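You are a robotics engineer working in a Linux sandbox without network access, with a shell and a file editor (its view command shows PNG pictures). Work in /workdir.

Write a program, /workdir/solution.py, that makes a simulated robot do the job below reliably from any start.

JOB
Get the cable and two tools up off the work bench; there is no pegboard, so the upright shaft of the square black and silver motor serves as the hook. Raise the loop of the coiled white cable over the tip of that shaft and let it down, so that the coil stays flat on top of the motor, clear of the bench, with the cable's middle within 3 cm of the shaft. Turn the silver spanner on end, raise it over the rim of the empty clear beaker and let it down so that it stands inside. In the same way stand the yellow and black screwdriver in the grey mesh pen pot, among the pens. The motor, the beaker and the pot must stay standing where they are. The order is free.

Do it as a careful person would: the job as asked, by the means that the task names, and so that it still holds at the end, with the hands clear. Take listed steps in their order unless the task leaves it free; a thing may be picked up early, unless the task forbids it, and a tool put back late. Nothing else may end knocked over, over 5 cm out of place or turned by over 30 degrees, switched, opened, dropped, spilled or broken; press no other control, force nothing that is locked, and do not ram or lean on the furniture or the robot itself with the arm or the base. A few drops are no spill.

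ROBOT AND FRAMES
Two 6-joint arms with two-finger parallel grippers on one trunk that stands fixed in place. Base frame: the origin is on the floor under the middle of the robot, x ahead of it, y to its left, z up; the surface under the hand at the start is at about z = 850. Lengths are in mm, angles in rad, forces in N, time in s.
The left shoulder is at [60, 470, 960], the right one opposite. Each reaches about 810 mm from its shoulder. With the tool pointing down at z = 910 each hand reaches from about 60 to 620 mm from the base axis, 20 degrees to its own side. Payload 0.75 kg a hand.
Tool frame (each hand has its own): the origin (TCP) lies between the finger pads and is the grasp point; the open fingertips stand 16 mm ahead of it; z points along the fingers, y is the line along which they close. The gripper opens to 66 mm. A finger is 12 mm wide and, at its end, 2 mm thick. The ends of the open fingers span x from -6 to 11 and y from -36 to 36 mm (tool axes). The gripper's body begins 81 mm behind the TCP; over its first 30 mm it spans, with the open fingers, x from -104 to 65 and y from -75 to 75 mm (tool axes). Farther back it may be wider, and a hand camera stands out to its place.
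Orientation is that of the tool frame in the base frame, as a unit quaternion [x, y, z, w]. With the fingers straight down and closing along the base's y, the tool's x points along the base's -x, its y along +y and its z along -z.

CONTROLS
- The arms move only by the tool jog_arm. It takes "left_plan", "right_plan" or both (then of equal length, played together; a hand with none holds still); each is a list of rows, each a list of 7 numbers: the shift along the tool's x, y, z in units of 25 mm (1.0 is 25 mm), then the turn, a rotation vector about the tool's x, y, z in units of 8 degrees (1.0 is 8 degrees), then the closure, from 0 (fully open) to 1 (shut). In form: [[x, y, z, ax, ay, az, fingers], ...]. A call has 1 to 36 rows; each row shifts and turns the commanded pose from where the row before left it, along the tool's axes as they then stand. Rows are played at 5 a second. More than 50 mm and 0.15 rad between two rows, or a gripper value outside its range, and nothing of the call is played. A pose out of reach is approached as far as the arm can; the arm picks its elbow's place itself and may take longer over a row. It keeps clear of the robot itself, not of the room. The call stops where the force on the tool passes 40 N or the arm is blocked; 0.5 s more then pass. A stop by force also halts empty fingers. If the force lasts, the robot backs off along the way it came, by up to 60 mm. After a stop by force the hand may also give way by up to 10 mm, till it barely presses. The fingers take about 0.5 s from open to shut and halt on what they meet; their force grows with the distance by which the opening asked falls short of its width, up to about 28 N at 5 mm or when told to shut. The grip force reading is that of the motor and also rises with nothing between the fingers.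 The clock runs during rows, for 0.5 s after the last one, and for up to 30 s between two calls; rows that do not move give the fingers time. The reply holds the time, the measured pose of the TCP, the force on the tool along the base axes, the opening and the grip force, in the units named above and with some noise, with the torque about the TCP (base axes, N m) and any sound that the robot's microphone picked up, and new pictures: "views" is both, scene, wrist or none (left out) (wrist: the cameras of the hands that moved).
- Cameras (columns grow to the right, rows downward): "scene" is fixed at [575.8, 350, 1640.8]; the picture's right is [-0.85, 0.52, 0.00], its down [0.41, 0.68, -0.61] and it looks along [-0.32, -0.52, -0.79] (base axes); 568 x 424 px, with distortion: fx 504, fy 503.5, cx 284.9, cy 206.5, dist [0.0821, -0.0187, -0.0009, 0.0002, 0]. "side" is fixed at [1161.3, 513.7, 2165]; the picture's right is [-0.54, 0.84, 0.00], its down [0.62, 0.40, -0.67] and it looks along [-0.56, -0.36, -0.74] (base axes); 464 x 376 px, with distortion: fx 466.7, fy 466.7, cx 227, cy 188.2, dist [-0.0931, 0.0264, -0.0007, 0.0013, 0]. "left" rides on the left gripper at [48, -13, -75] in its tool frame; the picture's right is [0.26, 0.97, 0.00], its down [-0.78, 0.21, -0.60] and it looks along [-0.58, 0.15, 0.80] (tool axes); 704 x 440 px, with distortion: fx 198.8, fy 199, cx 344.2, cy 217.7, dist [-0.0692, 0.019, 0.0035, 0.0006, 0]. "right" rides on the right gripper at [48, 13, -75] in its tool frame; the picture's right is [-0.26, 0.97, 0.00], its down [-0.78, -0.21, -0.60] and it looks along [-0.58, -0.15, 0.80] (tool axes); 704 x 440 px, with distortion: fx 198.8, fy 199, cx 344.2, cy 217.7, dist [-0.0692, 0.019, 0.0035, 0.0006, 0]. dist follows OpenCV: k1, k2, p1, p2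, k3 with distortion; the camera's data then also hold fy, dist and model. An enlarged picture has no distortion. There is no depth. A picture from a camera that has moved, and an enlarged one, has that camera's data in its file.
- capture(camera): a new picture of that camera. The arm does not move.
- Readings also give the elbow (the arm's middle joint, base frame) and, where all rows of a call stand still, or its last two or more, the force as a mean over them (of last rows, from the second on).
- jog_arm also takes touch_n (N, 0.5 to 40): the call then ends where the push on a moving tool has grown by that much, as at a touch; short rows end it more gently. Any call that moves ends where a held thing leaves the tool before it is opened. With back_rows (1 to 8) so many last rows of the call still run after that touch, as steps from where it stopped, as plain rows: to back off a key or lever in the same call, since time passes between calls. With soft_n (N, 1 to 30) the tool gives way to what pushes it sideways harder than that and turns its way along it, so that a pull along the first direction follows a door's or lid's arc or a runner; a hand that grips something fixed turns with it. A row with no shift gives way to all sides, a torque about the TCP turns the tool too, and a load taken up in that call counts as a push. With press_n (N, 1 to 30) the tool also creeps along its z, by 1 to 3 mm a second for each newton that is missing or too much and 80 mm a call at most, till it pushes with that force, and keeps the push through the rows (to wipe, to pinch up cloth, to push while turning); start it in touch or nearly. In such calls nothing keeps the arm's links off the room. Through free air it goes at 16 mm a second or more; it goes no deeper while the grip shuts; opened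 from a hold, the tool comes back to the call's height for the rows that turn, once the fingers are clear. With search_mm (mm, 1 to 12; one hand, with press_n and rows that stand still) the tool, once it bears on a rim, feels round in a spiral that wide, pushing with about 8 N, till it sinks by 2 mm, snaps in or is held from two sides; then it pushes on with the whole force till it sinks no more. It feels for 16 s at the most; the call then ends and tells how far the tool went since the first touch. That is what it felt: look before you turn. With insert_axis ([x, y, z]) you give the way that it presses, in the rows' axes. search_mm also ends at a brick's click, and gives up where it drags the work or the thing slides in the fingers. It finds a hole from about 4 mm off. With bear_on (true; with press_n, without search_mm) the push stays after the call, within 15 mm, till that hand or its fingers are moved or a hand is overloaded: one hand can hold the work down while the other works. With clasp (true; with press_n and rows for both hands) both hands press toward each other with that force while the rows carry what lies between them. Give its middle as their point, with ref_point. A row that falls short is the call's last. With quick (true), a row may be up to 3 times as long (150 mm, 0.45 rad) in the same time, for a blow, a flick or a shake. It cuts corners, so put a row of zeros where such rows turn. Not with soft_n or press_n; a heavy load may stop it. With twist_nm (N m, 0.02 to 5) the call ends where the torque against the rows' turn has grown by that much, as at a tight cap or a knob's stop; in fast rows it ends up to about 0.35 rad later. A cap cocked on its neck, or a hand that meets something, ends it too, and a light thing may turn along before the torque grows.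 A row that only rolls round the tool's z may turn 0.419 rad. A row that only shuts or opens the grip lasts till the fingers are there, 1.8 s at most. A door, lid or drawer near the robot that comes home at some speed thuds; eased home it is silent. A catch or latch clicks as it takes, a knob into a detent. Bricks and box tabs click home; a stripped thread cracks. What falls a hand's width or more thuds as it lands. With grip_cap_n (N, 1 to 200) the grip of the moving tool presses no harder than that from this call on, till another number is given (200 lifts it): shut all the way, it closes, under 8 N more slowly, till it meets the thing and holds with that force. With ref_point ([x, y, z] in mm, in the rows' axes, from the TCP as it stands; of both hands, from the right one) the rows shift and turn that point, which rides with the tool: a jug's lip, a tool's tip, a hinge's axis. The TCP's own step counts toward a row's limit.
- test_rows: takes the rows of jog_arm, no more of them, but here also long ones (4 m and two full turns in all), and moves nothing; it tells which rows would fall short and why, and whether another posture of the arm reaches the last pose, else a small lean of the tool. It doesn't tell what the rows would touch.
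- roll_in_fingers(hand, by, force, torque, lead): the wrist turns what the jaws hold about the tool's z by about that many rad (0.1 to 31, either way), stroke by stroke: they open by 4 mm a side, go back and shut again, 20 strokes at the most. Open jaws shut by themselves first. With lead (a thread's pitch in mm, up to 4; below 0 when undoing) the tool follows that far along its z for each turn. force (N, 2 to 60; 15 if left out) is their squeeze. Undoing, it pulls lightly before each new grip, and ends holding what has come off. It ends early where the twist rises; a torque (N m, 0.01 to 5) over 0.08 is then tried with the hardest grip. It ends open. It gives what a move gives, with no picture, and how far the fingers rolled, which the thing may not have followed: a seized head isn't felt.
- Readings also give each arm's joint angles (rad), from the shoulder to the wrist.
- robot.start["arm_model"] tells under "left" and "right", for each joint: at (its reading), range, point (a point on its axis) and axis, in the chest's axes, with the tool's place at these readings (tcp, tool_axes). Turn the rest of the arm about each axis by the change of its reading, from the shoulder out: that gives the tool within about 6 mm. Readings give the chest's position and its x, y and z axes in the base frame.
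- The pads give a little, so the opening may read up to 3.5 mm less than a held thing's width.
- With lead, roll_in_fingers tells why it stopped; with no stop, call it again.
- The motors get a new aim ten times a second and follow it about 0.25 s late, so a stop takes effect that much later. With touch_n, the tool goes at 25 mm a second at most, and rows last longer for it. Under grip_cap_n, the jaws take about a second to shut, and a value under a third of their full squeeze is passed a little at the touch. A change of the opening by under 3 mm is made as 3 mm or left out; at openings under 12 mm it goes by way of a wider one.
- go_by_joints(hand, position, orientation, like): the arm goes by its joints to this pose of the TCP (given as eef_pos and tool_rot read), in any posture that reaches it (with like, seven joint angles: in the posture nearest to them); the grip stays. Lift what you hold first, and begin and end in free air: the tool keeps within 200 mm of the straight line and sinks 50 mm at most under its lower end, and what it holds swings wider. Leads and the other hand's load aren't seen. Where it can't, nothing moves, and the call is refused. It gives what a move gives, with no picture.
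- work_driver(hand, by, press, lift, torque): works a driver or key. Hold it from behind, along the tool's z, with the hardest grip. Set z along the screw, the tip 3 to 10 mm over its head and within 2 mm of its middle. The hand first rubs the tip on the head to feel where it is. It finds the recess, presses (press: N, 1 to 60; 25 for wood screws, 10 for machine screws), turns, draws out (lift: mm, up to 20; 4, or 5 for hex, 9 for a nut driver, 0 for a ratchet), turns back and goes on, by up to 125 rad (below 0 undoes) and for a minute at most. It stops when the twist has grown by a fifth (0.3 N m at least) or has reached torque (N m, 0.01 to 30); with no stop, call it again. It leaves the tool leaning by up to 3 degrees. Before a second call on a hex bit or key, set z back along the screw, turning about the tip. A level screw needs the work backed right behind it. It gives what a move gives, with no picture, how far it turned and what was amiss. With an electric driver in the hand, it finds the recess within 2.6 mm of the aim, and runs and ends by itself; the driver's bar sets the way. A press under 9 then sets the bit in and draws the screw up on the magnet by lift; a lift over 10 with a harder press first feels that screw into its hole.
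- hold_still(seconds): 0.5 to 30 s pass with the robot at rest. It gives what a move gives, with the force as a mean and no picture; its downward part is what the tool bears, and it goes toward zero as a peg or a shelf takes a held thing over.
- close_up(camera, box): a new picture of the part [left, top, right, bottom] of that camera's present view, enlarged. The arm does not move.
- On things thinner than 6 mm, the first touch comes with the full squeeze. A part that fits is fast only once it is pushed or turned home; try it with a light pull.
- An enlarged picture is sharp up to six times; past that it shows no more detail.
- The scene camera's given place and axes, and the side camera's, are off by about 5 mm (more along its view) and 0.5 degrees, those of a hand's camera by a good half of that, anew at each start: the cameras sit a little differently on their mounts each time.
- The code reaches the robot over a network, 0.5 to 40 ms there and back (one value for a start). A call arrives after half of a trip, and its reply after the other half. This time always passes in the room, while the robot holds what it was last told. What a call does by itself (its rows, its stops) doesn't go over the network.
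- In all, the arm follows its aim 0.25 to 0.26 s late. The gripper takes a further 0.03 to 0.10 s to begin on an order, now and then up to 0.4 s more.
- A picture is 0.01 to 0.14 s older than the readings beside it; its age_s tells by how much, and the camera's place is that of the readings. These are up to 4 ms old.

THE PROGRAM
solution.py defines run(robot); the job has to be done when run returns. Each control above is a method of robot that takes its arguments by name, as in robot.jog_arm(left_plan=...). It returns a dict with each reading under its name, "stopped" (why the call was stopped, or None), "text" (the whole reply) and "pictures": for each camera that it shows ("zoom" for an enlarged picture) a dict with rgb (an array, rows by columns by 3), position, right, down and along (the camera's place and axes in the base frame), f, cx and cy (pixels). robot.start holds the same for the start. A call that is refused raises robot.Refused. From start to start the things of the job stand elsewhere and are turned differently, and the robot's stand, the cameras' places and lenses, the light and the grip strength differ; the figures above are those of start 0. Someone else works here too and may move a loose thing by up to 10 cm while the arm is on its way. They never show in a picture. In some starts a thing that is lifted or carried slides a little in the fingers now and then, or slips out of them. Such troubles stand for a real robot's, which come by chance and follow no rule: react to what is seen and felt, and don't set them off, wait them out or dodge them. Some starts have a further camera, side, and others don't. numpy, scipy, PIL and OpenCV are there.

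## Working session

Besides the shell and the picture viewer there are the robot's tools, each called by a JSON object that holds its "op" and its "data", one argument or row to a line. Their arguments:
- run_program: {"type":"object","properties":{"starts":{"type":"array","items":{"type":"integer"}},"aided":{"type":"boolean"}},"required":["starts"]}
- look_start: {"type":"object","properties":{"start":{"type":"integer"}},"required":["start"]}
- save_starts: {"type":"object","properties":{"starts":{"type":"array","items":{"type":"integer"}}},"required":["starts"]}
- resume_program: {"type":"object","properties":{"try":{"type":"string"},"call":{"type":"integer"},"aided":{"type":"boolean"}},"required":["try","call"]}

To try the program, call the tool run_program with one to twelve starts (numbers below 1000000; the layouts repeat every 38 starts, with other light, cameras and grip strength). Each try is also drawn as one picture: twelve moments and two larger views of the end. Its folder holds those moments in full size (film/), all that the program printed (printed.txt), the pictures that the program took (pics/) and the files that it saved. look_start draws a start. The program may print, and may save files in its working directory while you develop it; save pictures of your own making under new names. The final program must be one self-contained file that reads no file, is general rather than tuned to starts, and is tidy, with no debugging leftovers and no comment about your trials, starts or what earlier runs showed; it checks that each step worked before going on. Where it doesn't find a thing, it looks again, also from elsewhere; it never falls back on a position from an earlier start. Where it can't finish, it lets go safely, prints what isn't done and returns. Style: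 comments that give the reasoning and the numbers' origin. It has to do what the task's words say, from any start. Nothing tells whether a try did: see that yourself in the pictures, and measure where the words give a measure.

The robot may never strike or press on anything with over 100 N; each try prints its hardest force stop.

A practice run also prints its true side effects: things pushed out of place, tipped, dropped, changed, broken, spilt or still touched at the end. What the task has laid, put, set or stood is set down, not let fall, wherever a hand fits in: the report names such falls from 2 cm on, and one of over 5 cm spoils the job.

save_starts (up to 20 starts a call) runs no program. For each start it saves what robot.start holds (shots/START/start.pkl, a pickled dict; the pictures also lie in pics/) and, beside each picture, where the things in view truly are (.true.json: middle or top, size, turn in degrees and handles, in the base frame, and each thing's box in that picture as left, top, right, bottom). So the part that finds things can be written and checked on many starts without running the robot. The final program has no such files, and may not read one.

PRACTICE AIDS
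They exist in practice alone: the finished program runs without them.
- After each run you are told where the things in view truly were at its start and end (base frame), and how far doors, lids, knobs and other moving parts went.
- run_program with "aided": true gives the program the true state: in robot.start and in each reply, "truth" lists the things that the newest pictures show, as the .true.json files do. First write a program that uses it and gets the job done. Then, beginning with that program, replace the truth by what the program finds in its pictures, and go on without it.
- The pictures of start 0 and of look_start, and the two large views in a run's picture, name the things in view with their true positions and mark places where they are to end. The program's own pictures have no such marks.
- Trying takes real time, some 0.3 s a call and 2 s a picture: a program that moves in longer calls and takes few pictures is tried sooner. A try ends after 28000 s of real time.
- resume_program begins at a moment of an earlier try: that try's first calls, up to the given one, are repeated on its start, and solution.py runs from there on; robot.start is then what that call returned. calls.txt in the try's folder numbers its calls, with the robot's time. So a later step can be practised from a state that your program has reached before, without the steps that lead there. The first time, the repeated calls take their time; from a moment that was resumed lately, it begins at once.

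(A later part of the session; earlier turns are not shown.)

```bash
cd /workdir/dev; wc -l src/*.py; cat mk.sh; cat src/d_plan.py
```

```text
  234 src/a_geom.py
  448 src/b_see.py
  140 src/c_arm.py
  343 src/d_plan.py
  580 src/e_job.py
 1745 total
#!/bin/bash
# usage: mk.sh [log|scene|final]
cd /workdir/dev
python - "$1" <<'PY'
import sys,re
s='\n\n'.join(open(f'src/{f}.py').read() for f in 'a_geom b_see c_arm d_plan e_job'.split())
if sys.argv[1]=='final': s=re.sub(r'^ *(def )?note\(.*\n','',s,flags=re.M)
else:
    s=s.replace('print(f"Setback: {trouble}.")','print(f"Setback: {trouble}." if isinstance(trouble,Setback) else _tb.format_exc())')
    s+=open('logger.py').read()
    if sys.argv[1]=='scene': s=s.replace('\n_SCENE_ONLY=False','\n_SCENE_ONLY=True')
open('../solution.py','w').write(s)
PY
python -m py_compile ../solution.py && wc -l ../solution.py
# ----------------------------------------------------------------------------------------------------------------------
# Planning. Options are ranked by a cost, in which 1 is a slight drawback and 5 a serious one.
# ----------------------------------------------------------------------------------------------------------------------

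CLUTTER_TOP = BENCH + 80  # the trays, balls and instruments round the work area are not modelled; they end below this
ABOVE_ALL = BENCH + 160  # clears the pens, which are the tallest things at the start
SAFE_GAP = 8.0  # about the error of a sighted hand: less than this may touch
GOOD_GAP = 30.0  # allows for the hand's body, 100 mm from the fingers, being 6 degrees off as well
WIDE_GAP = 50.0  # allows for an arm on its way, which is not sighted and trails its command
GRIP_OPENING = {"cable": 34.0, "spanner": 42.0, "screwdriver": 62.0}  # the part's width and 12 to 15 mm to each side
LET_GO = {"cable": 20.0, "spanner": 40.0, "screwdriver": 64.0}  # one finger is between the cable and the shaft
# Where along a tool to grip it, with the cost. Far from the end that goes down, the hand stays well above the rim and
# the pens. But the spanner's shank flares beyond -42 and +48, where the pads meet it in a point and it swivels.
GRIP_SPOTS = {"spanner": {40: 0, -30: 0.7, 30: 0.7, -22: 2, 48: 3}, "screwdriver": {-70: 0, -58: 0.5, -46: 2}}
# How far a thing is let down: from 24 mm above the shaft's tip, 38 mm above the rim, or 18 mm above the pens.
HOVER = {"cable": 48.0, "spanner": 130.0, "screwdriver": 158.0}


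class Room:
    """What one arm has to keep clear of: the things (but those named in `without`), the trunk and the other arm."""

    def __init__(self, things, stood, arms, arm, without=()):
        self.things, self.stood, self.arms, self.arm, self.without = things, stood, arms, arm, without
        self.rods = [rod for name, pose in things.items() if name not in without for rod in rods(name, pose)]
        self.rods += [rod for name in stood for rod in rods("stood tool", things[name])]
        self.rods.append((np.zeros(3), 2000 * UP, 40))
        for other in arms:
            self.rods.append((other.shoulder - 130 * UP, other.shoulder + 40 * UP, 85))
            if other is not arm:
                tool = other.pose
                wrist = tool.apply((0, 0, -HAND))
                elbow = forward(other.shoulder, other.joints(tool))[1]
                self.rods += [(tool.apply((0, 0, 16)), tool.apply((0, 0, -81)), 70),
                              (tool.apply((-15, 0, -75)), tool.apply((-15, 0, -135)), 110),
                              (tool.p, wrist, 50), (wrist, elbow, 50), (elbow, other.shoulder, 50)]
        self.bounds = [(np.minimum(a, b) - r, np.maximum(a, b) + r) for a, b, r in self.rods]
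        # The work area: the bench between the robot and the things of the job.
        corners = [pose.p[:2] for pose in things.values()] + [other.shoulder[:2] for other in arms]
        self.sides = ConvexHull(corners + [(-100, 0)]).equations

    def but(self, name):
        return Room(self.things, self.stood, self.arms, self.arm, (*self.without, name))

    def over_clutter(self, points):
        """Gap to whatever may stand outside the work area, which takes in 45 mm round the middles of the things.

        It is only a guess that something is there, so this never falls below SAFE_GAP and forbids nothing.
        """
        inside = 45 - (points[:, :2] @ self.sides[:, :2].T + self.sides[:, 2]).max(1)
        return np.maximum(np.maximum(inside, points[:, 2] - CLUTTER_TOP), SAFE_GAP).min()

    def limbs(self, tool, opening):
        """Points in the fingers, in the hand's body and along the forearm, with the hand at `tool`."""
        fingers, body = (tool.apply(points) for points in self.arm.shape(opening))
        elbow = forward(self.arm.shoulder, self.arm.joints(tool))[1]
        return fingers, body, np.linspace(tool.apply((0, 0, -HAND)), elbow, 8)

    def ball_gap(self, points, radii):
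        """The least gap, up to WIDE_GAP, of balls with radii up to 35 mm."""
        low, high = points.min(0) - 35 - WIDE_GAP, points.max(0) + 35 + WIDE_GAP
        near = [rod for rod, (a, b) in zip(self.rods, self.bounds) if (a < high).all() and (b > low).all()]
        return min([WIDE_GAP] + [(rod_distance(points, rod) - radii).min() for rod in near])

    def gaps(self, tool, opening, load=None):
        """The gap of arm and load to the known things, and that of the hand's body to the bench and its clutter."""
        fingers, body, forearm = self.limbs(tool, opening)
        to_things = min(self.ball_gap(np.concatenate([fingers, body]), 0), self.ball_gap(forearm, 35))
        if load is not None:
            to_things = min(to_things, self.ball_gap(tool.apply(load[:, :3]), load[:, 3]))
        return np.array([to_things, min(body[:, 2].min() - BENCH, self.over_clutter(body))])

    def way(self, goal, opening, load=None, swayed=None):
        """A free path to `goal`. `load` is what is carried, `swayed` all that it would cover if it pivoted.

        A straight line in joint angles never leaves the joints' ranges. It is arched upward at the shoulder by various
        amounts, with the wrist turning early or late. The path wins that is shortest, with each stretch weighted by
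        how near it comes to things and how low it hangs.
        """
        arm = self.arm
        swayed = np.array([(0.0, 0, 16, 0)]) if swayed is None else swayed  # of an empty hand, the fingertips
        # A path that begins or ends in a tight place must not get tighter on the way.
        least = min(SAFE_GAP, min(self.gaps(pose, opening, load).min() for pose in (arm.pose, goal)) - 3)
        q0, q1 = arm.joints(arm.pose), arm.joints(goal)
        t = np.linspace(0, 1, int(np.abs(q1 - q0).max() / 0.07) + 8)[1:-1]  # 0.07 rad move the hand some 30 mm
        best, limit = None, np.inf
        for arch, wrist_lead in itertools.product((0, 0.1, 0.2, 0.35, 0.5, 0.7), (0, 0.9, -0.9)):
            path = q0 + np.outer(t, q1 - q0)
            path[:, 1] -= arch * np.sin(np.pi * t) ** 0.6
            path[:, 3:] += np.outer(wrist_lead * t * (1 - t), (q1 - q0)[3:])
            poses = [forward(arm.shoulder, q)[0] for q in path] + [goal]
            cost = 0
            for before, pose in zip([arm.pose] + poses, poses):
                gap, balls = self.gaps(pose, opening, load).min(), pose.apply(swayed[:, :3])
                risk = (2 * ((WIDE_GAP - min(gap, self.ball_gap(balls, swayed[:, 3]) + 10)) / 20) ** 3
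                        + (max(ABOVE_ALL - balls[:, 2].min(), 0) / 40) ** 2)
                cost += np.inf if gap < least else (0.5 + risk) * stride(before, pose)
                if cost >= limit:
                    break
            else:
                best, limit = poses, cost
        if best is None:
            raise Setback("there is no free way for the arm")
        return best

    def clear_share(self, tool, camera, points):
        """The share of the points that a camera at this place sees past the arm, with the hand at `tool`."""
        fingers, body, forearm = self.limbs(tool, 20)
        solid = np.concatenate([fingers, body, forearm]) - camera
        radii = np.repeat([5, 12, 40], [len(fingers), len(body), len(forearm)])[:, None]
        along = solid @ unit(points - camera).T
        aside = (solid ** 2).sum(1)[:, None] - along ** 2
        hidden = ((aside < radii ** 2) & (along < np.linalg.norm(points - camera, axis=1))).any(0)
        return 1 - hidden.mean()


LEAST_SLACK = 0.06  # what each joint must have left at a waypoint, since the command lies beyond the sagging arm


def raised(arm, pose, most):
    """`pose`, lifted by `most` or as far as the arm reaches."""
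    for lift in np.arange(most, 0, -10.0):
        if arm.slack(pose.shifted(lift * UP)) > LEAST_SLACK:
            return pose.shifted(lift * UP)
    return pose


def lookout(arm, R, spot):
    """A pose with orientation R, above the other things if it can be, whose fingers point at `spot`."""
    for height, inward in itertools.product((ABOVE_ALL, ABOVE_ALL - 30, ABOVE_ALL - 60), range(0, 81, 20)):
        back = (height - spot[2]) / -R[2, 2] + 16
        pose = Pose(spot - back * R[:, 2] + inward * unit((arm.shoulder - spot) * (1, 1, 0)), R)
        if arm.slack(pose) > LEAST_SLACK:
            return pose
    raise Setback("the hand cannot get a view of it")


def berth(room, eyes, space):
    """Where to park a hand, high above the things and close to its shoulder, so that the cameras see most of `space`.

    Drawn in toward the trunk it is out of most cameras' way; for one behind the robot it is better straight ahead.
    """
    shoulder = room.arm.shoulder
    poses = [Pose(shoulder * (1, 1, 0) + 215 * level(heading) + (BENCH + 280) * UP, pointing(heading))
             for heading in (-0.9 * np.sign(shoulder[1]), 0)]
    drawn_in, ahead = (sum(room.clear_share(pose, eye, space) for eye in eyes) for pose in poses)
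    return poses[int(ahead > drawn_in + 0.02)]


def shortfall(*gaps):
    """Cost of the tightest of these pairs of gaps: nothing from GOOD_GAP on, 5 at SAFE_GAP, forbidden at a touch."""
    least = np.min(gaps, 0)
    if least.min() < 0:
        return np.inf
    return ((np.maximum(GOOD_GAP - least, 0) / 10) ** 2 + np.maximum(SAFE_GAP - least, 0)).sum()


def strain(arm, poses):
    """Cost of working near the end of a joint's range, where too little is left for corrections."""
    slack = min(arm.slack(pose) for pose in poses)
    return np.inf if slack < 0.02 else 30 * max(0.4 - slack, 0) ** 2 + 100 * max(0.16 - slack, 0)


def grasps(name):
    """The (cost, pose) of the ways to grip a thing, in its own frame, each with the lower fingertip on the bench.

    Upright fingers grip best. Leaning them extends the reach, and rolling them moves the hand away from a neighbour.
    """
    half = GRIP_OPENING[name] / 2 + 2
    tips = np.array([(x, y, 16) for x in (-5, 7) for y in (-half, half)])

    def grasp(spot, heading, lean, flipped, roll=0.0):
        R = turn(roll * level(heading)) @ pointing(heading, lean, flipped)
        depth = (REST[name] + (tips @ R[2]).min() - R[2, 0]) / R[2, 2]
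        return Pose(spot - R @ (1, 0, depth), R)  # the middle of the pads is 1 mm along the tool's x

    if name == "cable":
        # The coil is pinched by its wall, so that it stays round and open. Best is 0.9 rad to either side of the point
        # opposite the plugs: nearer to the weight than there, yet clear of the plugs.
        angles, leans = np.radians(np.arange(60, 301, 20)), np.radians([0, 12, 24, 32, 38])
        for angle, side, lean in itertools.product(angles, (1, -1), leans):
            cost = 2 * lean + 0.8 * (abs(angle - np.pi) - 0.9) ** 2
            yield cost, grasp(RING_R * level(angle), angle + side * np.pi / 2, lean, False)
        return
    # Rolled fingers meet the handle's edges instead of its flats and hold less firmly, so they are a last resort.
    # A flipped hand has its camera toward the long end of the tool, and so sees most of it.
    rolls = np.radians([0, 10, -10, 18, -18] if name == "screwdriver" else [0])
    leans = np.radians([-20, -10, 0, 10, 20, 30])
    for (spot, cost), roll, lean, flipped in itertools.product(GRIP_SPOTS[name].items(), rolls, leans, (True, False)):
        cost += 4 * abs(lean) + 3 * bool(roll) + 4 * abs(roll) + 0.7 * (not flipped)
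        yield cost, grasp(np.array([spot, 0, 0]), np.pi * (spot > 0), lean, flipped, roll)


def in_hand(name, grip):
    """The thing's pose in the hand's frame. The screwdriver lies nose down, between its thick handle and its tip."""
    return grip.inverse() @ Pose(-3.5 * UP, rot_y(0.08)) if name == "screwdriver" else grip.inverse()


def load_balls(name, held):
    balls = carried_balls(name)
    return np.column_stack([held.apply(balls[:, :3]), balls[:, 3]])


@dataclass
class Placing:
    """The hand's poses for putting a thing in its place: above it, down, eased off once open, and away."""
    cost: float
    above: Pose
    down: Pose
    eased: Pose
    away: Pose

    @property
    def slope(self):
        """The way up from `down`, scaled to a rise of 1."""
        step = self.above.p - self.down.p
        return step / step[2]


def stances(name, heading, target):
    """How a tool may be stood by a hand that points along `heading`: (cost, bearing of its lean, lean, tip, way up).

    It is stood already leaning, so that once let go it only tips the last bit onto the rim, in a known direction.
    """
    if name == "spanner":
        # It leans away from the hand, so that it falls out of the open fingers.
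        for cost, lean in ((0, 12), (0.5, 18)):
            yield cost, heading, np.radians(lean), -3 * level(heading), UP
        return
    # The screwdriver is top heavy: with its tip in the middle it would lean so far as to topple out. So the tip goes to
    # the far wall, beside the foot of one pen, and the handle leans into the gap next to another. It enters aslant, to
    # pass inside the rim, and preferably leans against a finger, which then eases it onto the rim.
    for pen, side in itertools.product((0, 120, 240), (1, -1)):
        toward = bearing(target.R[:, 0]) + np.radians(pen + 35 * side)
        foot = -25 * level(toward) + 12 * side * level(toward + np.pi / 2)
        yield 6 * np.cos(toward - heading) ** 2, toward, np.radians(20), foot, UP + 0.2 * level(toward)


def placings(name, held, target):
    """The ways of putting a thing that sits at `held` in the hand onto or into `target`."""
    headings = np.radians(np.arange(0, 360, 15))
    if name == "cable":
        # At the edge of its reach the hand may lean a little more than keeps the coil flat. That dips one side of the
        # coil by 5 mm at most, and the motor's top levels it again.
        for yaw, tilt in itertools.product(headings, (0, 0.08, 0.16)):
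            flat = rot_z(yaw) @ (np.eye(3) if held.R[2, 2] < 0 else np.diag([1.0, -1, -1]))
            R = flat @ held.R.T @ rot_y(-tilt)
            # The shaft goes 10 mm off the coil's middle toward the plugs, which brings the cable's middle to 12 mm from
            # it and the weight over the motor, and 2 mm away from the finger that is inside the coil.
            coil = target.p + (MOTOR_H + REST[name]) * UP - 10 * level(yaw) - 2 * unit(R @ held.p * (1, 1, 0))
            down = Pose(coil - R @ held.p, R)
            yield Placing(20 * tilt, down.shifted(HOVER[name] * UP), down, down, down.shifted(40 * UP))
        return
    tip, top = pivoted(name, held, 0.04).apply(tool_ends(name, held))  # the pads give a little under the tool's weight
    along = unit(tip - top)
    across = unit(np.cross((0, 0, 1), along))
    frame = np.stack([along, across, np.cross(along, across)])
    for heading in headings:
        for cost, toward, lean, foot, slope in stances(name, heading, target):
            way = -np.cos(lean) * UP - np.sin(lean) * level(toward)
            side = unit(np.cross(level(heading), way))
            R = np.stack([way, side, np.cross(way, side)], 1) @ frame
            down = Pose(target.p + FLOOR * UP + foot - R @ tip, R)
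            # The open fingers follow the screwdriver as it tips by some 10 degrees more, then draw straight back.
            eased = down.shifted(22 * (name == "screwdriver") * level(toward))
            away = eased.shifted(-40 * R[:, 2] + 10 * UP)
            yield Placing(cost, down.shifted(HOVER[name] * slope), down, eased, away)


def best_placing(room, eyes, name, held, target, start, habit=0.15, limit=np.inf, shun=()):
    """The cheapest placing that costs less than `limit`, or None.

    `eyes` are the places of the fixed cameras. Turning the wrist away from `start` costs `habit` for each radian, and
    orientations near those in `shun` are avoided. The quickly reckoned costs come first, to rule out most options.
    """
    arm, options = room.arm, []
    room = room.but("motor") if name == "cable" else room  # the fingers are meant to come right down to the motor
    q0 = arm.joints(start)
    for placing in placings(name, held, target):
        q = arm.joints(placing.above)
        if joint_room(q) > 0.02:
            placing.cost += strain(arm, [placing.above, placing.down, placing.away]) + habit * np.abs(q - q0)[3:].sum()
            placing.cost += 20 * sum(np.linalg.norm(turn_between(R, placing.above.R)) < 0.45 for R in shun)
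            options.append(placing)
    load = load_balls(name, held)
    mouth = target.apply([(*32 * level(a)[:2], 85) for a in np.arange(8) * np.pi / 4])
    best = None
    for placing in sorted(options, key=lambda option: option.cost):
        if placing.cost >= limit:
            break
        if name == "cable":
            # The plugs overhang the motor. They must not hang over a thing that the hand has yet to get at.
            plugs = placing.down.apply(load[-4:, :3])
            under = plugs * (1, 1, 0) + (BENCH + 10) * UP
            others = [rod for other, pose in room.things.items() if other not in ("cable", "motor")
                      for rod in rods(other, pose)]
            crowding = min([np.inf] + [rod_distance(under, rod).min() for rod in others])
            placing.cost += (max(80 - crowding, 0) / 30) ** 2
            placing.cost += shortfall(room.gaps(placing.above, LET_GO[name]), room.gaps(placing.down, LET_GO[name]),
                                      (crowding, room.over_clutter(plugs) + SAFE_GAP))
        else:
            # By the time it draws back the hand's place is well known, so less room will do for that.
            retreat = [room.gaps(pose, LET_GO[name]) + 10 for pose in (placing.eased, placing.away)]
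            placing.cost += shortfall(room.gaps(placing.down, LET_GO[name]), *retreat)
        if placing.cost >= limit:
            continue
        # One camera at least has to see both the thing and its target past the arm, and a tool's droop from the side.
        wanted = placing.above.apply(load[:, :3]), mouth
        shares = [min(room.clear_share(placing.above, eye, points) for points in wanted) for eye in eyes]
        placing.cost += 8 * (1 - max(shares)) ** 2 + 2 * (1 - min(shares)) ** 2
        if name in LENGTH:
            sideways = np.abs(unit(np.array(eyes) - placing.above.p) @ placing.above.R[:, 1])
            placing.cost += 10 * max(0.3 - (shares * sideways).max(), 0)
        if placing.cost < limit:
            best, limit = placing, placing.cost
    return best


def best_grasp(rooms, eyes, name, thing, target, tried, habit=0.0):
    """The arm and grip for which picking and placing together cost least, so that no regrip is needed.

    A grip costs more each time that it was `tried`, and `habit` for each radian that the hand has to turn for it.
    """
    options = []
    for room in rooms:
        for cost, grip in grasps(name):
            tool = thing @ grip
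            cost += strain(room.arm, [tool, tool.shifted(60 * UP)])
            cost += sum(side == room.arm.side and np.allclose(grip.R, old.R) for side, old in tried)
            options.append((cost + habit * np.linalg.norm(turn_between(room.arm.pose.R, tool.R)), room, grip))
    best, limit = None, np.inf
    for cost, room, grip in sorted(options, key=lambda option: option[0]):
        if cost >= limit:
            break
        tool = thing @ grip
        cost += shortfall(*(room.gaps(tool.shifted(lift * UP), GRIP_OPENING[name]) for lift in (0, 35, 70, 105)))
        if cost >= limit:
            continue
        placing = best_placing(room, eyes, name, in_hand(name, grip), target, tool, limit=limit - cost)
        if placing:
            best, limit = (room.arm, grip), cost + placing.cost
    if best is None:
        raise Setback("no hand can take it from where it lies")
    return best
```

```bash
cd /workdir/dev; cat src/e_job.py
```

```text
# ----------------------------------------------------------------------------------------------------------------------
# The job
# ----------------------------------------------------------------------------------------------------------------------

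# Scores from which a match is believed. Each lies between what the thing itself scores in such a picture and what the
# clutter does; faint things (glass, mesh) score lower than bold ones.
SURE = {"motor": 0.6, "cable": 0.6, "pot": 0.42, "screwdriver": 0.72, "spanner": 0.52, "spanner on edge": 0.74,
        "beaker": 0.36}  # in a fixed camera
EXPECTED = 0.12  # so much less will do at the very place where the thing was seen last
LENIENCE = (0, 0.05, 0.1, 0.15)  # and so much less after each look in vain, since the light may be making it faint
SURE_NEAR = {"cable": 0.62, "spanner": 0.42, "spanner on edge": 0.5, "screwdriver": 0.62}  # in a hand's camera
SURE_HAND = 0.3  # the hand's silhouette
SURE_BELOW = 0.33  # the motor in a hand's camera, half hidden by the carried coil
SURE_HELD = {"cable": 0.46, "spanner": 0.5, "screwdriver": 0.5}  # a thing in the hand
SURE_PLACED, LIKELY_PLACED = 0.65, 0.4  # a thing in its place
SURE_STANDING = {"motor": 0.35, "beaker": 0.24, "pot": 0.3}  # a target that is partly covered by its thing

# The openings that mean a good grip: the coil's wall, the spanner's shank (across its faces or its edges, but not at a
# flared end) and the handle, each with an allowance for the pads' give.
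HELD_WIDTH = {"cable": (6, 16), "spanner": (2, 15.2), "screwdriver": (22, 38)}

AREA_MIDDLE, AREA_SPANS = np.array([420.0, 0.0, BENCH]), (216, 576)  # the part of the bench that the hands reach
WELL_INSIDE = 340.0  # the bench's front edge is at x = 210 to 260, and a thing that falls may bounce 80 mm
NEARBY = (110, 110)  # someone may move a thing by up to 100 mm
EASIEST_FIRST = ("motor", "cable", "pot", "screwdriver", "spanner", "beaker")  # bold things give the cameras' skew
ORDER = ("cable", "spanner", "screwdriver")  # what ends tallest comes last, so that it is in nothing's way
ATTEMPTS = 9  # for each thing, three at a time
def note(*words): pass


def discs(centre, *sizes):
    """Points on level circles about `centre`, each given as (radius, height)."""
    return np.array([centre + radius * level(a) + height * UP
                     for radius, height in sizes for a in np.arange(12) * np.pi / 6])


class Camera:
    """A fixed camera. Its mounting error makes it see a thing a little off the agreed place: that is its skew there."""

    def __init__(self, robot, name):
        self.robot, self.name = robot, name
        self.whole = View(robot.start["pictures"][name])
        self.skews = {}
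        self.backdrops = {}  # for each thing, the box round its target and how that looked before the thing came

    def skew(self, name=None):
        return self.skews.get(name, np.median(list(self.skews.values()) or [np.zeros(3)], 0))

    def frame(self, points):
        """The box of the picture that holds these points, or None if next to nothing of it is in view."""
        pixels = self.whole.project(points + self.skew())
        pixels = np.clip(pixels[pixels[:, 0] > OFF_PICTURE], 0, self.whole.size).astype(int)
        if len(pixels) > 1 and np.ptp(pixels, axis=0).min() > 20:
            return [*pixels.min(0).tolist(), *pixels.max(0).tolist()]
        return None

    def picture(self, box=None):
        if box:
            return self.robot.close_up(camera=self.name, box=box)["pictures"]["zoom"]
        return self.robot.capture(camera=self.name)["pictures"][self.name]


@dataclass
class Load:
    """A thing that fingers have been closed on."""
    name: str
    arm: Arm
    origin: Pose  # where the hand was at the grip
    offset: np.ndarray  # the arm's correction there
    grip: Pose  # how the thing sat in the hand at the grip
    held: Pose  # how it sat at the latest sight
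    ray: np.ndarray = None  # the line along which that sight leaves its place open, scaled to a rise of 1
    returns: int = 0  # how often putting it back has been begun

    @property
    def pose(self):
        return self.arm.pose @ self.held


class Job:
    def __init__(self, robot):
        self.robot = robot
        self.arms = [Arm(robot, side) for side in ("left", "right")]
        self.cameras = [Camera(robot, name) for name in ("scene", "side") if name in robot.start["pictures"]]
        self.eyes = [camera.whole.place for camera in self.cameras]  # of those that can see the present target
        self.things = {}  # the latest known pose of each thing
        self.looks = {name: name for name in EASIEST_FIRST}  # the model that it matched
        self.misses = dict.fromkeys(EASIEST_FIRST, 0)  # how often it has been looked for in vain
        self.placed = {}  # the things that left the fingers at their targets, and whether each is believed to be there
        self.left_at = {}  # where a thing was lost from the fingers or put back
        self.load = None
        self.tried = {name: [] for name in TARGET}
        space = AREA_MIDDLE + 120 * UP + grid((150, 360, 120), (50, 60, 60))  # where things lie, stand or are held
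        self.berths = {arm: berth(self.room(arm), self.eyes, space) for arm in self.arms}

    # Finding the things

    def view(self, camera, picture, target=None, shown=None, erased=()):
        """A fixed camera's picture with the arms masked, but for the one that is to be `shown`."""
        hidden = [solid + camera.skew(target) for arm in self.arms if arm is not shown for solid in arm.solids()]
        return View(picture, hidden, erased)

    def wrist_patch(self, arm, centre, radius):
        """A new picture from a hand's camera, with the fingers masked."""
        picture = self.robot.capture(camera=arm.side)["pictures"][arm.side]
        view = View({**picture, "position": picture["position"] + arm.offset}, arm.solids()[:4])
        return Patch(view, centre, radius)

    def sure(self, name, usual):
        return usual - LENIENCE[min(self.misses[name], len(LENIENCE) - 1)]

    def candidates(self, name, look, patches, centre, spans):
        """Places where a thing may be, as (support, look, whether it is the old place, each camera's sighting).

        Whatever one camera finds is put to all of them: one that has a clear view and sees nothing there counts
        against it, one whose view is blocked does not.
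        """
        model, sure = MODELS[look], self.sure(name, SURE[look])
        known = self.things.get(name) if look == self.looks[name] and name not in self.placed else None
        guesses = [known] if known else []
        centre = np.array([*centre[:2], BENCH + REST.get(name, 0)])
        for camera, patch in patches.items():
            found = search(patch, model, centre + camera.skew(name), spans)[:2]
            guesses += [pose.shifted(-camera.skew(name)) for score, pose in found if score > sure - 0.05]
        for guess in guesses:
            support, sightings = EXPECTED * (guess is known), {}
            for camera, patch in patches.items():
                # Each camera is off by 5 mm and half a degree, so two may differ by 45 mm till their skew is known.
                window = 8 if guess is known and name in camera.skews else 25 if camera.skews else 45
                twist = (0, 0, 0.1 if model.period else 0)
                score, pose = fit([patch], model, guess.shifted(camera.skew(name)), (window, window, 0), twist)
                visible = share(patch, model, pose)
                note("locate", name, camera.name, guess is known, score, visible, pose, look)
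                support += score - sure * visible
                if score > (max(visible, 0.4) * (sure - EXPECTED) if guess is known else sure):
                    sightings[camera] = pose
            if sightings:
                yield support, look, guess is known, sightings

    def locate(self, name, patches, centre, spans, refine=True):
        """Look for a thing and note its pose. Without `refine`, a thing that has not moved keeps its noted pose."""
        options = list(self.candidates(name, name, patches, centre, spans))
        if name == "spanner" and name in self.left_at:  # only there, for many a straight edge looks like it on edge
            options += self.candidates(name, "spanner on edge", patches, self.left_at[name], NEARBY)
        if not options:
            return False
        _, self.looks[name], unmoved, sightings = max(options, key=lambda option: option[0])
        if refine or not unmoved:
            place = np.mean([pose.p - camera.skew(name) for camera, pose in sightings.items()], 0)
            self.things[name] = Pose(place, next(iter(sightings.values())).R)
            for camera, pose in sightings.items():
                camera.skews[name] = pose.p - place
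        return True

    def survey(self, names=None, pictures=None):
        """Look for these things, first near their old places, and return those that are seen.

        Unless they are named, it is all that are not done with.
        """
        patches = {}
        for camera in self.cameras:
            view = self.view(camera, pictures[camera.name] if pictures else camera.picture())
            patches[camera] = Patch(view, AREA_MIDDLE + 40 * UP, 700)
        finished = [*self.placed, *(TARGET[name] for name in self.placed)]
        return [name for name in names or [name for name in EASIEST_FIRST if name not in finished]
                if (name in self.things and self.locate(name, patches, self.things[name].p, NEARBY))
                or self.locate(name, patches, AREA_MIDDLE, AREA_SPANS)]

    def hunt(self, name):
        """Look again for a thing that the survey missed: in enlarged pictures, then with each hand's camera."""
        spans = (216, 216)  # a third of the area, and some overlap
        for y in (0, -350, 350):
            spot = AREA_MIDDLE + (0, y, 0)
            patches = {}
            for camera in self.cameras:
                picture = camera.picture(camera.frame(discs(spot, (300, 0))))
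                patches[camera] = Patch(self.view(camera, picture), spot, 400)
            if self.locate(name, patches, spot, spans):
                return True
        for arm, y in itertools.product(self.arms, (60, 330)):
            spot = np.array([400, np.sign(arm.shoulder[1]) * y, BENCH + REST.get(name, 0)])
            self.travel(arm, lookout(arm, pointing(bearing(spot - arm.shoulder), 0.5), spot))
            seen = self.survey([name])  # the parked arm may have hidden it
            found = [] if seen else search(self.wrist_patch(arm, spot, 400), MODELS[name], spot, spans)
            self.park()
            if found and found[0][0] > self.sure(name, SURE[name]):
                self.looks[name], self.things[name], seen = name, found[0][1], [name]
            if seen:
                return True
        return False

    def surroundings(self, name):
        """The middle and outline of the space in which a thing gets placed, wide enough for its target being moved."""
        top = HOVER[name] + LENGTH.get(name, MOTOR_H) + 25
        centre = self.things[TARGET[name]].p
        return centre + top / 3 * UP, discs(centre, (150, 0), (160, 95), (110, top))

    def near_target(self, name, view, earlier=None):
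        return Patch(view, self.surroundings(name)[0], 280, earlier)

    def take_backdrops(self, name):
        """Take enlarged pictures round the target: to locate it closely, and to tell later what is NEW there.

        The thing itself is erased from them, or the place that it leaves would look like it.
        """
        target, patches = TARGET[name], {}
        for camera in self.cameras:
            balls = load_balls(name, self.things[name].shifted(camera.skew(name)))
            ghost = [discs(ball[:3], (ball[3] + 12, 0), (ball[3], ball[3])) for ball in balls]
            box = camera.frame(self.surroundings(name)[1])
            picture = camera.picture(box)
            camera.backdrops[name] = box, self.view(camera, picture, erased=ghost)
            patches[camera] = self.near_target(name, self.view(camera, picture))
        if not self.locate(target, patches, self.things[target].p, NEARBY):
            self.misses[target] += 1
            raise Setback(f"a closer look does not show the {target}")
        # A camera whose backdrop shows a parked arm instead of the target cannot help to aim.
        shares = {camera: share(patch, MODELS[target], self.things[target]) for camera, patch in patches.items()}
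        self.eyes = [camera.whole.place for camera in self.cameras if shares[camera] >= max(shares.values()) / 2]

    def changes(self, camera, name, picture, shown=None):
        """A picture set against its backdrop, with the camera shifted so that it sees the target at the noted place."""
        target = TARGET[name]
        patch = self.near_target(name, self.view(camera, picture, target, shown), camera.backdrops[name][1])
        patch.place = patch.place - camera.skew(target)
        return patch

    # Getting about

    def room(self, arm, *without):
        stood = [TARGET[name] for name in self.placed if name in LENGTH]
        return Room(self.things, stood, self.arms, arm, without)

    def travel(self, arm, goal):
        opening = max(arm.opening, OPEN * (1 - arm.closure))
        if self.load and self.load.arm is arm:
            name, held = self.load.name, self.load.held
            droops = (0, 0.45, 0.9) if name in LENGTH else (0,)  # a tool may pivot in the fingers on the way
            swayed = np.concatenate([load_balls(name, pivoted(name, held, droop)) for droop in droops])
            arm.glide(self.room(arm, name).way(goal, opening, load_balls(name, held), swayed), CARRY_SPEED)
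        else:
            arm.glide(self.room(arm).way(goal, opening), FREE_SPEED)
        arm.settle(goal)

    @staticmethod
    def rise(arm, height):
        if height - arm.pose.p[2] > 15:
            arm.glide([raised(arm, arm.pose, height - arm.pose.p[2])], NEAR_SPEED)

    def park(self):
        """Take both hands out of the way. A correction holds only for the posture it was made in, so it is dropped."""
        for arm, parked in self.berths.items():
            if np.linalg.norm(arm.pose.p - arm.offset - parked.p) > 40:
                self.rise(arm, ABOVE_ALL)
                self.travel(arm, parked.shifted(arm.offset))
            arm.correct(-arm.offset)

    # Picking up

    def aim_by_wrist(self, arm, name):
        """Correct the arm by where its camera sees the thing. False if the thing is gone or shows better elsewhere."""
        look, guess = self.looks[name], self.things[name]
        patch = self.wrist_patch(arm, guess.p, 220)
        score, seen = fit([patch], MODELS[look], guess, (24, 24, 0), (0, 0, 0.3))
        elsewhere, _ = fit([patch], MODELS[look], guess, (100, 100, 0), (0, 0, 0.3), 4.0)
        note("hover", name, score, share(patch, MODELS[look], seen), guess, seen, patch, arm.pose, elsewhere)
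< truncated lines 267-306 >
...ench is met within about 7 mm of where it is expected. Twice that too high, the fingers are on a thing;
        # lower than that, they are past the bench's edge and go back to the bench's height.
        for _ in range(3):
            tool = self.things[name] @ grip
            arm.move(tool.shifted(20 * UP))
            short = arm.lower(tool, overshoot=9)
            note("down", name, short, tool, arm.pose)
            if short > 14:
                raise Setback(f"the fingers met something above the {name}")
            if short > -9:
                arm.correct(-short * UP)
            else:
                self.rise(arm, tool.p[2] + 30)
                arm.move(tool.shifted(3 * UP))
            if not self.aim_by_wrist(arm, name):
                break
            if flat_distance((self.things[name] @ grip).p, arm.pose.p) < 8:
                return
            self.rise(arm, tool.p[2] + 20)
        raise Setback(f"the {name} is not between the fingers")

    def pick(self, name):
        arm, grip = self.approach(name)
        self.tried[name].append((arm.side, grip))
        self.straddle(arm, name, grip)
        held = in_hand(name, grip)
        self.load = load = Load(name, arm, arm.pose, arm.offset, held, held)
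        arm.shut()
        note("shut", name, arm.opening, arm.pose)
        if not HELD_WIDTH[name][0] < arm.opening < HELD_WIDTH[name][1]:
            arm.release(GRIP_OPENING[name])
            raise Setback(f"the fingers did not close well on the {name}")
        if name == "spanner" and arm.opening < 8:  # so thin a grip is on its faces: it stands on edge in the fingers
            load.grip = load.held = held @ Pose(8 * UP, turn((np.pi / 2, 0, 0)))

    def lift(self, load):
        """Raise a thing. One from near the bench's edge is drawn inward too, as far as the bench below it is clear."""
        arm, room, balls = load.arm, self.room(load.arm, load.name), load_balls(load.name, load.held)
        most = min(WELL_INSIDE - arm.pose.apply(balls[:, :3])[:, 0].min(), 60)
        for inward in np.arange(most, 10, -10):
            low, *path = (arm.pose.shifted((inward, 0, height)) for height in (30, 80, 130))
            if all(arm.slack(pose) > LEAST_SLACK and room.gaps(pose, arm.opening, balls)[0] > GOOD_GAP + 10
                   for pose in (low, *path)):
                arm.glide([arm.pose.shifted(30 * UP), *path], NEAR_SPEED)  # straight up first, so that nothing drags
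                return
        self.rise(arm, arm.pose.p[2] + 130)

    # Putting in place

    def sight_hand(self, load, pictures):
        """Correct the arm by its hand's silhouette, which leaves only the slip to be found from the slender tool."""
        arm = load.arm
        fingers = arm.pose.apply(arm.shape(arm.opening)[0])
        patches = [self.changes(camera, load.name, picture, arm) for camera, picture in pictures.items()]
        patches = [patch for patch in patches if patch.share(fingers) > 0.5]
        if not patches:
            return False
        score, astray = find_hand(patches, arm.pose.p, arm.solids(), 16 * (len(patches) > 1))
        note("hand", load.name, score, astray, len(patches), patches, False, arm.pose)
        if score < SURE_HAND:
            return False
        arm.correct(astray)
        return True

    def sight_motor(self, load):
        """Find where along a lone fixed camera's line of sight the coil is, from the motor as the hand sees it below.

        Across that line the two cameras are about equally good, so there their difference is split.
        """
        motor = self.things["motor"]
        patch = self.wrist_patch(load.arm, motor.p + MOTOR_H * UP, 150)
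        options = []
        for height in range(-24, 25, 2):
            score, seen = fit([patch], MODELS["motor"], motor.shifted(-height * load.ray), (6, 6, 0), (0, 0, 0.25))
            options.append((score - 0.05 * (height / 24) ** 2, (height * load.ray + motor.p - seen.p) / 2))
        score, astray = max(options, key=lambda option: option[0])
        note("below", "cable", score, astray, patch)
        if score > SURE_BELOW:
            load.arm.correct(astray)

    def sight(self, load, resting):
        """Find the held thing and its target in the same pictures, so that the cameras' errors cancel.

        False if either is not seen. `resting` tells that the thing has been let down, so that its height is known; its
        target may then be too much covered to be found, and is taken to be where it was seen from above.
        """
        name, arm, target, model = load.name, load.arm, TARGET[load.name], RAISED[load.name]
        pictures = {camera: camera.picture(camera.backdrops[name][0]) for camera in self.cameras}
        trusted = {camera: picture for camera, picture in pictures.items() if target in camera.skews}
        if name in LENGTH and not resting and not self.sight_hand(load, trusted):
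            return False
        plain = {camera: self.near_target(name, self.view(camera, picture)) for camera, picture in pictures.items()}
        if not self.locate(target, plain, self.things[target].p, NEARBY, refine=False) and not resting:
            return False
        patches = [self.changes(camera, name, picture) for camera, picture in trusted.items()]
        patches = [patch for patch in patches if share(patch, model, load.pose) > 0.4]
        if not patches:
            return False
        if name in LENGTH:
            score, seen = find_held(patches, name, arm.pose, load.held if resting else load.grip, resting)
        else:
            height = 20 * (len(patches) > 1 and not resting)
            score, seen = fit(patches, model, load.pose, (32, 32, height), (0.18, 0.18, 0.3), 4.0)
        visible = sum(share(patch, model, seen) for patch in patches)
        note("sight", name, score, visible, len(patches), load.pose, seen, self.things[target], patches, resting, arm.pose)
        if score < SURE_HELD[name] * max(visible, 0.4):
            return False
        if name == "cable":
            arm.correct(((seen @ load.held.inverse()).p - arm.pose.p) * (1, 1, 0))
        elif resting and seen.R[:, 0] @ load.pose.R[:, 0] > np.cos(0.2):
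            return True  # half hidden, a tool shows only a gross slip better than the sight from above did
        load.held = arm.pose.inverse() @ seen
        ray = UP if len(patches) > 1 else patches[0].place - seen.p
        load.ray = ray / ray[2]
        if name == "cable" and len(patches) == 1 and not resting:
            self.sight_motor(load)
        return True

    def well_placed(self, load, placing):
        """Whether a thing that rests in the fingers will be right once they open."""
        target = self.things[TARGET[load.name]].p
        if load.name == "cable":
            # The shaft is inside the coil's 24 mm, and the middle within the task's 30 mm, with 6 and 11 mm for error.
            middle = load.pose.apply((RING_TO_MIDDLE, 0, 0))
            return flat_distance(load.pose.p, target) < 18 and flat_distance(middle, target) < 19
        # The tip has passed inside the rim, and the screwdriver's is well over toward the wall that it leans away from.
        tip, top = load.pose.apply(tool_ends(load.name, load.held))
        entered = flat_distance(tip + (RIM_H - FLOOR) * placing.slope, target) < 28
        behind = (target - tip) @ unit((top - tip) * (1, 1, 0))
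        return entered and (load.name == "spanner" or behind > 14)

    def place(self, load):
        """Carry the thing over its target, sight and correct till it needs no more, let it down, check, and let go."""
        name, arm = load.name, load.arm
        shun, aimed = [], False
        arm.correct(-arm.offset)
        for _ in range(10):
            if not arm.holds():
                raise Setback(f"the {name} slipped out of the fingers")
            # A sight holds for the posture that it was made in, so after one the wrist should stay as it is.
            placing = best_placing(self.room(arm, name), self.eyes, name, load.held, self.things[TARGET[name]],
                                   arm.pose, habit=3.0 if aimed else 0.15, shun=shun)
            if placing is None:
                raise Setback(f"the hand cannot bring the {name} to its place as it holds it")
            near = (flat_distance(arm.pose.p, placing.above.p) < 15
                    and np.linalg.norm(turn_between(arm.pose.R, placing.above.R)) < 0.14)
            self.travel(arm, placing.above)
            if not (aimed and near):
                aimed = self.sight(load, False)
                if not aimed:
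                    shun.append(placing.above.R)  # show it to the cameras from another side
                continue
            short = arm.lower(placing.down, placing.slope)
            note("lowered", name, short, placing.down, arm.pose)
            # The touch gives the true height, and so the place along the line of sight. Stopping much too high, the
            # coil has met the shaft (24 mm), or a tool the rim or a pen.
            if short < (16 if name == "cable" else 30):
                arm.correct(-short * load.ray)
                self.sight(load, True)
                if arm.holds() and short > -OVERSHOOT and self.well_placed(load, placing):
                    self.let_go(load, placing)
                    return
            elif name in LENGTH and abs(RIM_H - FLOOR - short) < 25:
                arm.correct((RIM_H - FLOOR - short) * load.ray)
            arm.glide([arm.pose.shifted(max(placing.above.p[2] - arm.pose.p[2], 20) * placing.slope)], NEAR_SPEED)
            aimed = False
        raise Setback(f"the {name} could not be brought into place")

    def let_go(self, load, placing):
        arm, name = load.arm, load.name
        arm.release(LET_GO[name])
        self.load, self.things[name], self.placed[name] = None, load.pose, True
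        # From here on only a plain sight of it lying on the bench may undo this, not a faint likeness.
        self.misses[name] = 0
        self.left_at.pop(name, None)
        arm.glide([arm.pose.shifted(pose.p - placing.down.p) for pose in (placing.eased, placing.away)], EASE_SPEED)
        self.rise(arm, arm.pose.p[2] + 90)

    def put_back(self, load):
        """After a setback, lay what is still held down where it came from, or failing that where the hand is."""
        arm, name = load.arm, load.name
        self.left_at[name] = load.pose.p
        if not arm.holds():
            # What left the fingers over its target may be in it. The review will tell.
            if flat_distance(load.pose.p, self.things[TARGET[name]].p) < 50 and load.pose.p[2] > BENCH + 50:
                self.placed[name] = True
            return
        load.returns += 1
        if load.returns <= 3:
            turned = np.linalg.norm(turn_between(arm.pose.R, load.origin.R)) > 0.3
            away = turned or flat_distance(arm.pose.p, load.origin.p) > 40
            if away:
                self.rise(arm, BENCH + 80 + HOVER[name] * (1 + (name != "cable")))  # first out of its target
            arm.correct(load.offset - arm.offset)
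            if away:
                self.travel(arm, raised(arm, load.origin, 130))
            arm.move(load.origin.shifted(40 * UP))
            arm.lower(load.origin)
        elif load.returns == 4:
            arm.lower(arm.pose.shifted((load.origin.p - arm.pose.p) * UP))
        self.left_at[name] = load.pose.p
        arm.release(GRIP_OPENING[name])

    # Checking

    def likeness_in_place(self, camera, name):
        """How well a new picture shows the thing as the task wants it; 0 unless its target stands where it stood."""
        target = TARGET[name]
        foot, picture = self.things[target].p, camera.picture(camera.backdrops[name][0])
        plain = self.near_target(name, self.view(camera, picture))
        standing = search(plain, MODELS[target], foot + camera.skew(target), (40, 40))
        note("standing", target, standing[:1], standing and share(plain, MODELS[target], standing[0][1]))
        if not standing:
            return 0
        score, pose = standing[0]
        if score < self.sure(target, SURE_STANDING[target]) * max(share(plain, MODELS[target], pose), 0.4):
            return 0
        patch = self.changes(camera, name, picture)
        if name in LENGTH:
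            return find_stood(patch, name, foot + FLOOR * UP)
        found = search(patch, MODELS[name], foot + (MOTOR_H + REST[name]) * UP, (24, 24))
        if found and flat_distance(found[0][1].apply((RING_TO_MIDDLE, 0, 0)), foot) < 30:  # the task's 3 cm
            return found[0][0]
        return 0

    def review(self):
        """With the hands parked, check all that was placed. What is in doubt and shows on the bench is done anew."""
        for name, believed in list(self.placed.items()):
            score = max(self.likeness_in_place(camera, name) for camera in self.cameras)
            note("in place", name, score)
            self.placed[name] = score > LIKELY_PLACED
            newly_missing = believed and not self.placed[name]
            if score < SURE_PLACED and (self.survey([name]) or (newly_missing and self.hunt(name))):
                del self.placed[name]

    def attempt(self, name):
        seen = self.survey()
        for wanted in (name, TARGET[name]):
            if wanted not in seen and not self.hunt(wanted):
                self.misses[wanted] += 1
                raise Setback(f"the {wanted} is nowhere to be seen")
        self.take_backdrops(name)
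        self.pick(name)
        self.lift(self.load)
        self.place(self.load)

    def do(self):
        self.survey(pictures=self.robot.start["pictures"])
        attempts = dict.fromkeys(ORDER, 0)
        # Each round first leaves the hands empty and parked, so that the job ends that way whatever is left undone.
        # There are twice as many rounds as attempts, since that clearing up can meet with a setback too.
        for _ in range(2 * len(ORDER) * ATTEMPTS):
            try:
                if self.load:
                    self.put_back(self.load)
                    self.load = None
                self.park()
                self.review()
                left = [name for name in ORDER if name not in self.placed and attempts[name] < ATTEMPTS]
                if not left:
                    break
                name = min(left, key=lambda name: attempts[name] // 3)  # a hard thing may be easier with others gone
                attempts[name] += 1
                self.attempt(name)
            except Exception as trouble:  # a refused call or an unreadable picture must not leave a thing in the air
                print(f"Setback: {trouble}.")
        for name, target in TARGET.items():
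            if self.placed.get(name):
                print(f"The {name} is in its place at the {target}.")
            else:
                print(f"Not done: the {name} is not seen in its place at the {target}.")


def run(robot):
    Job(robot).do()
```

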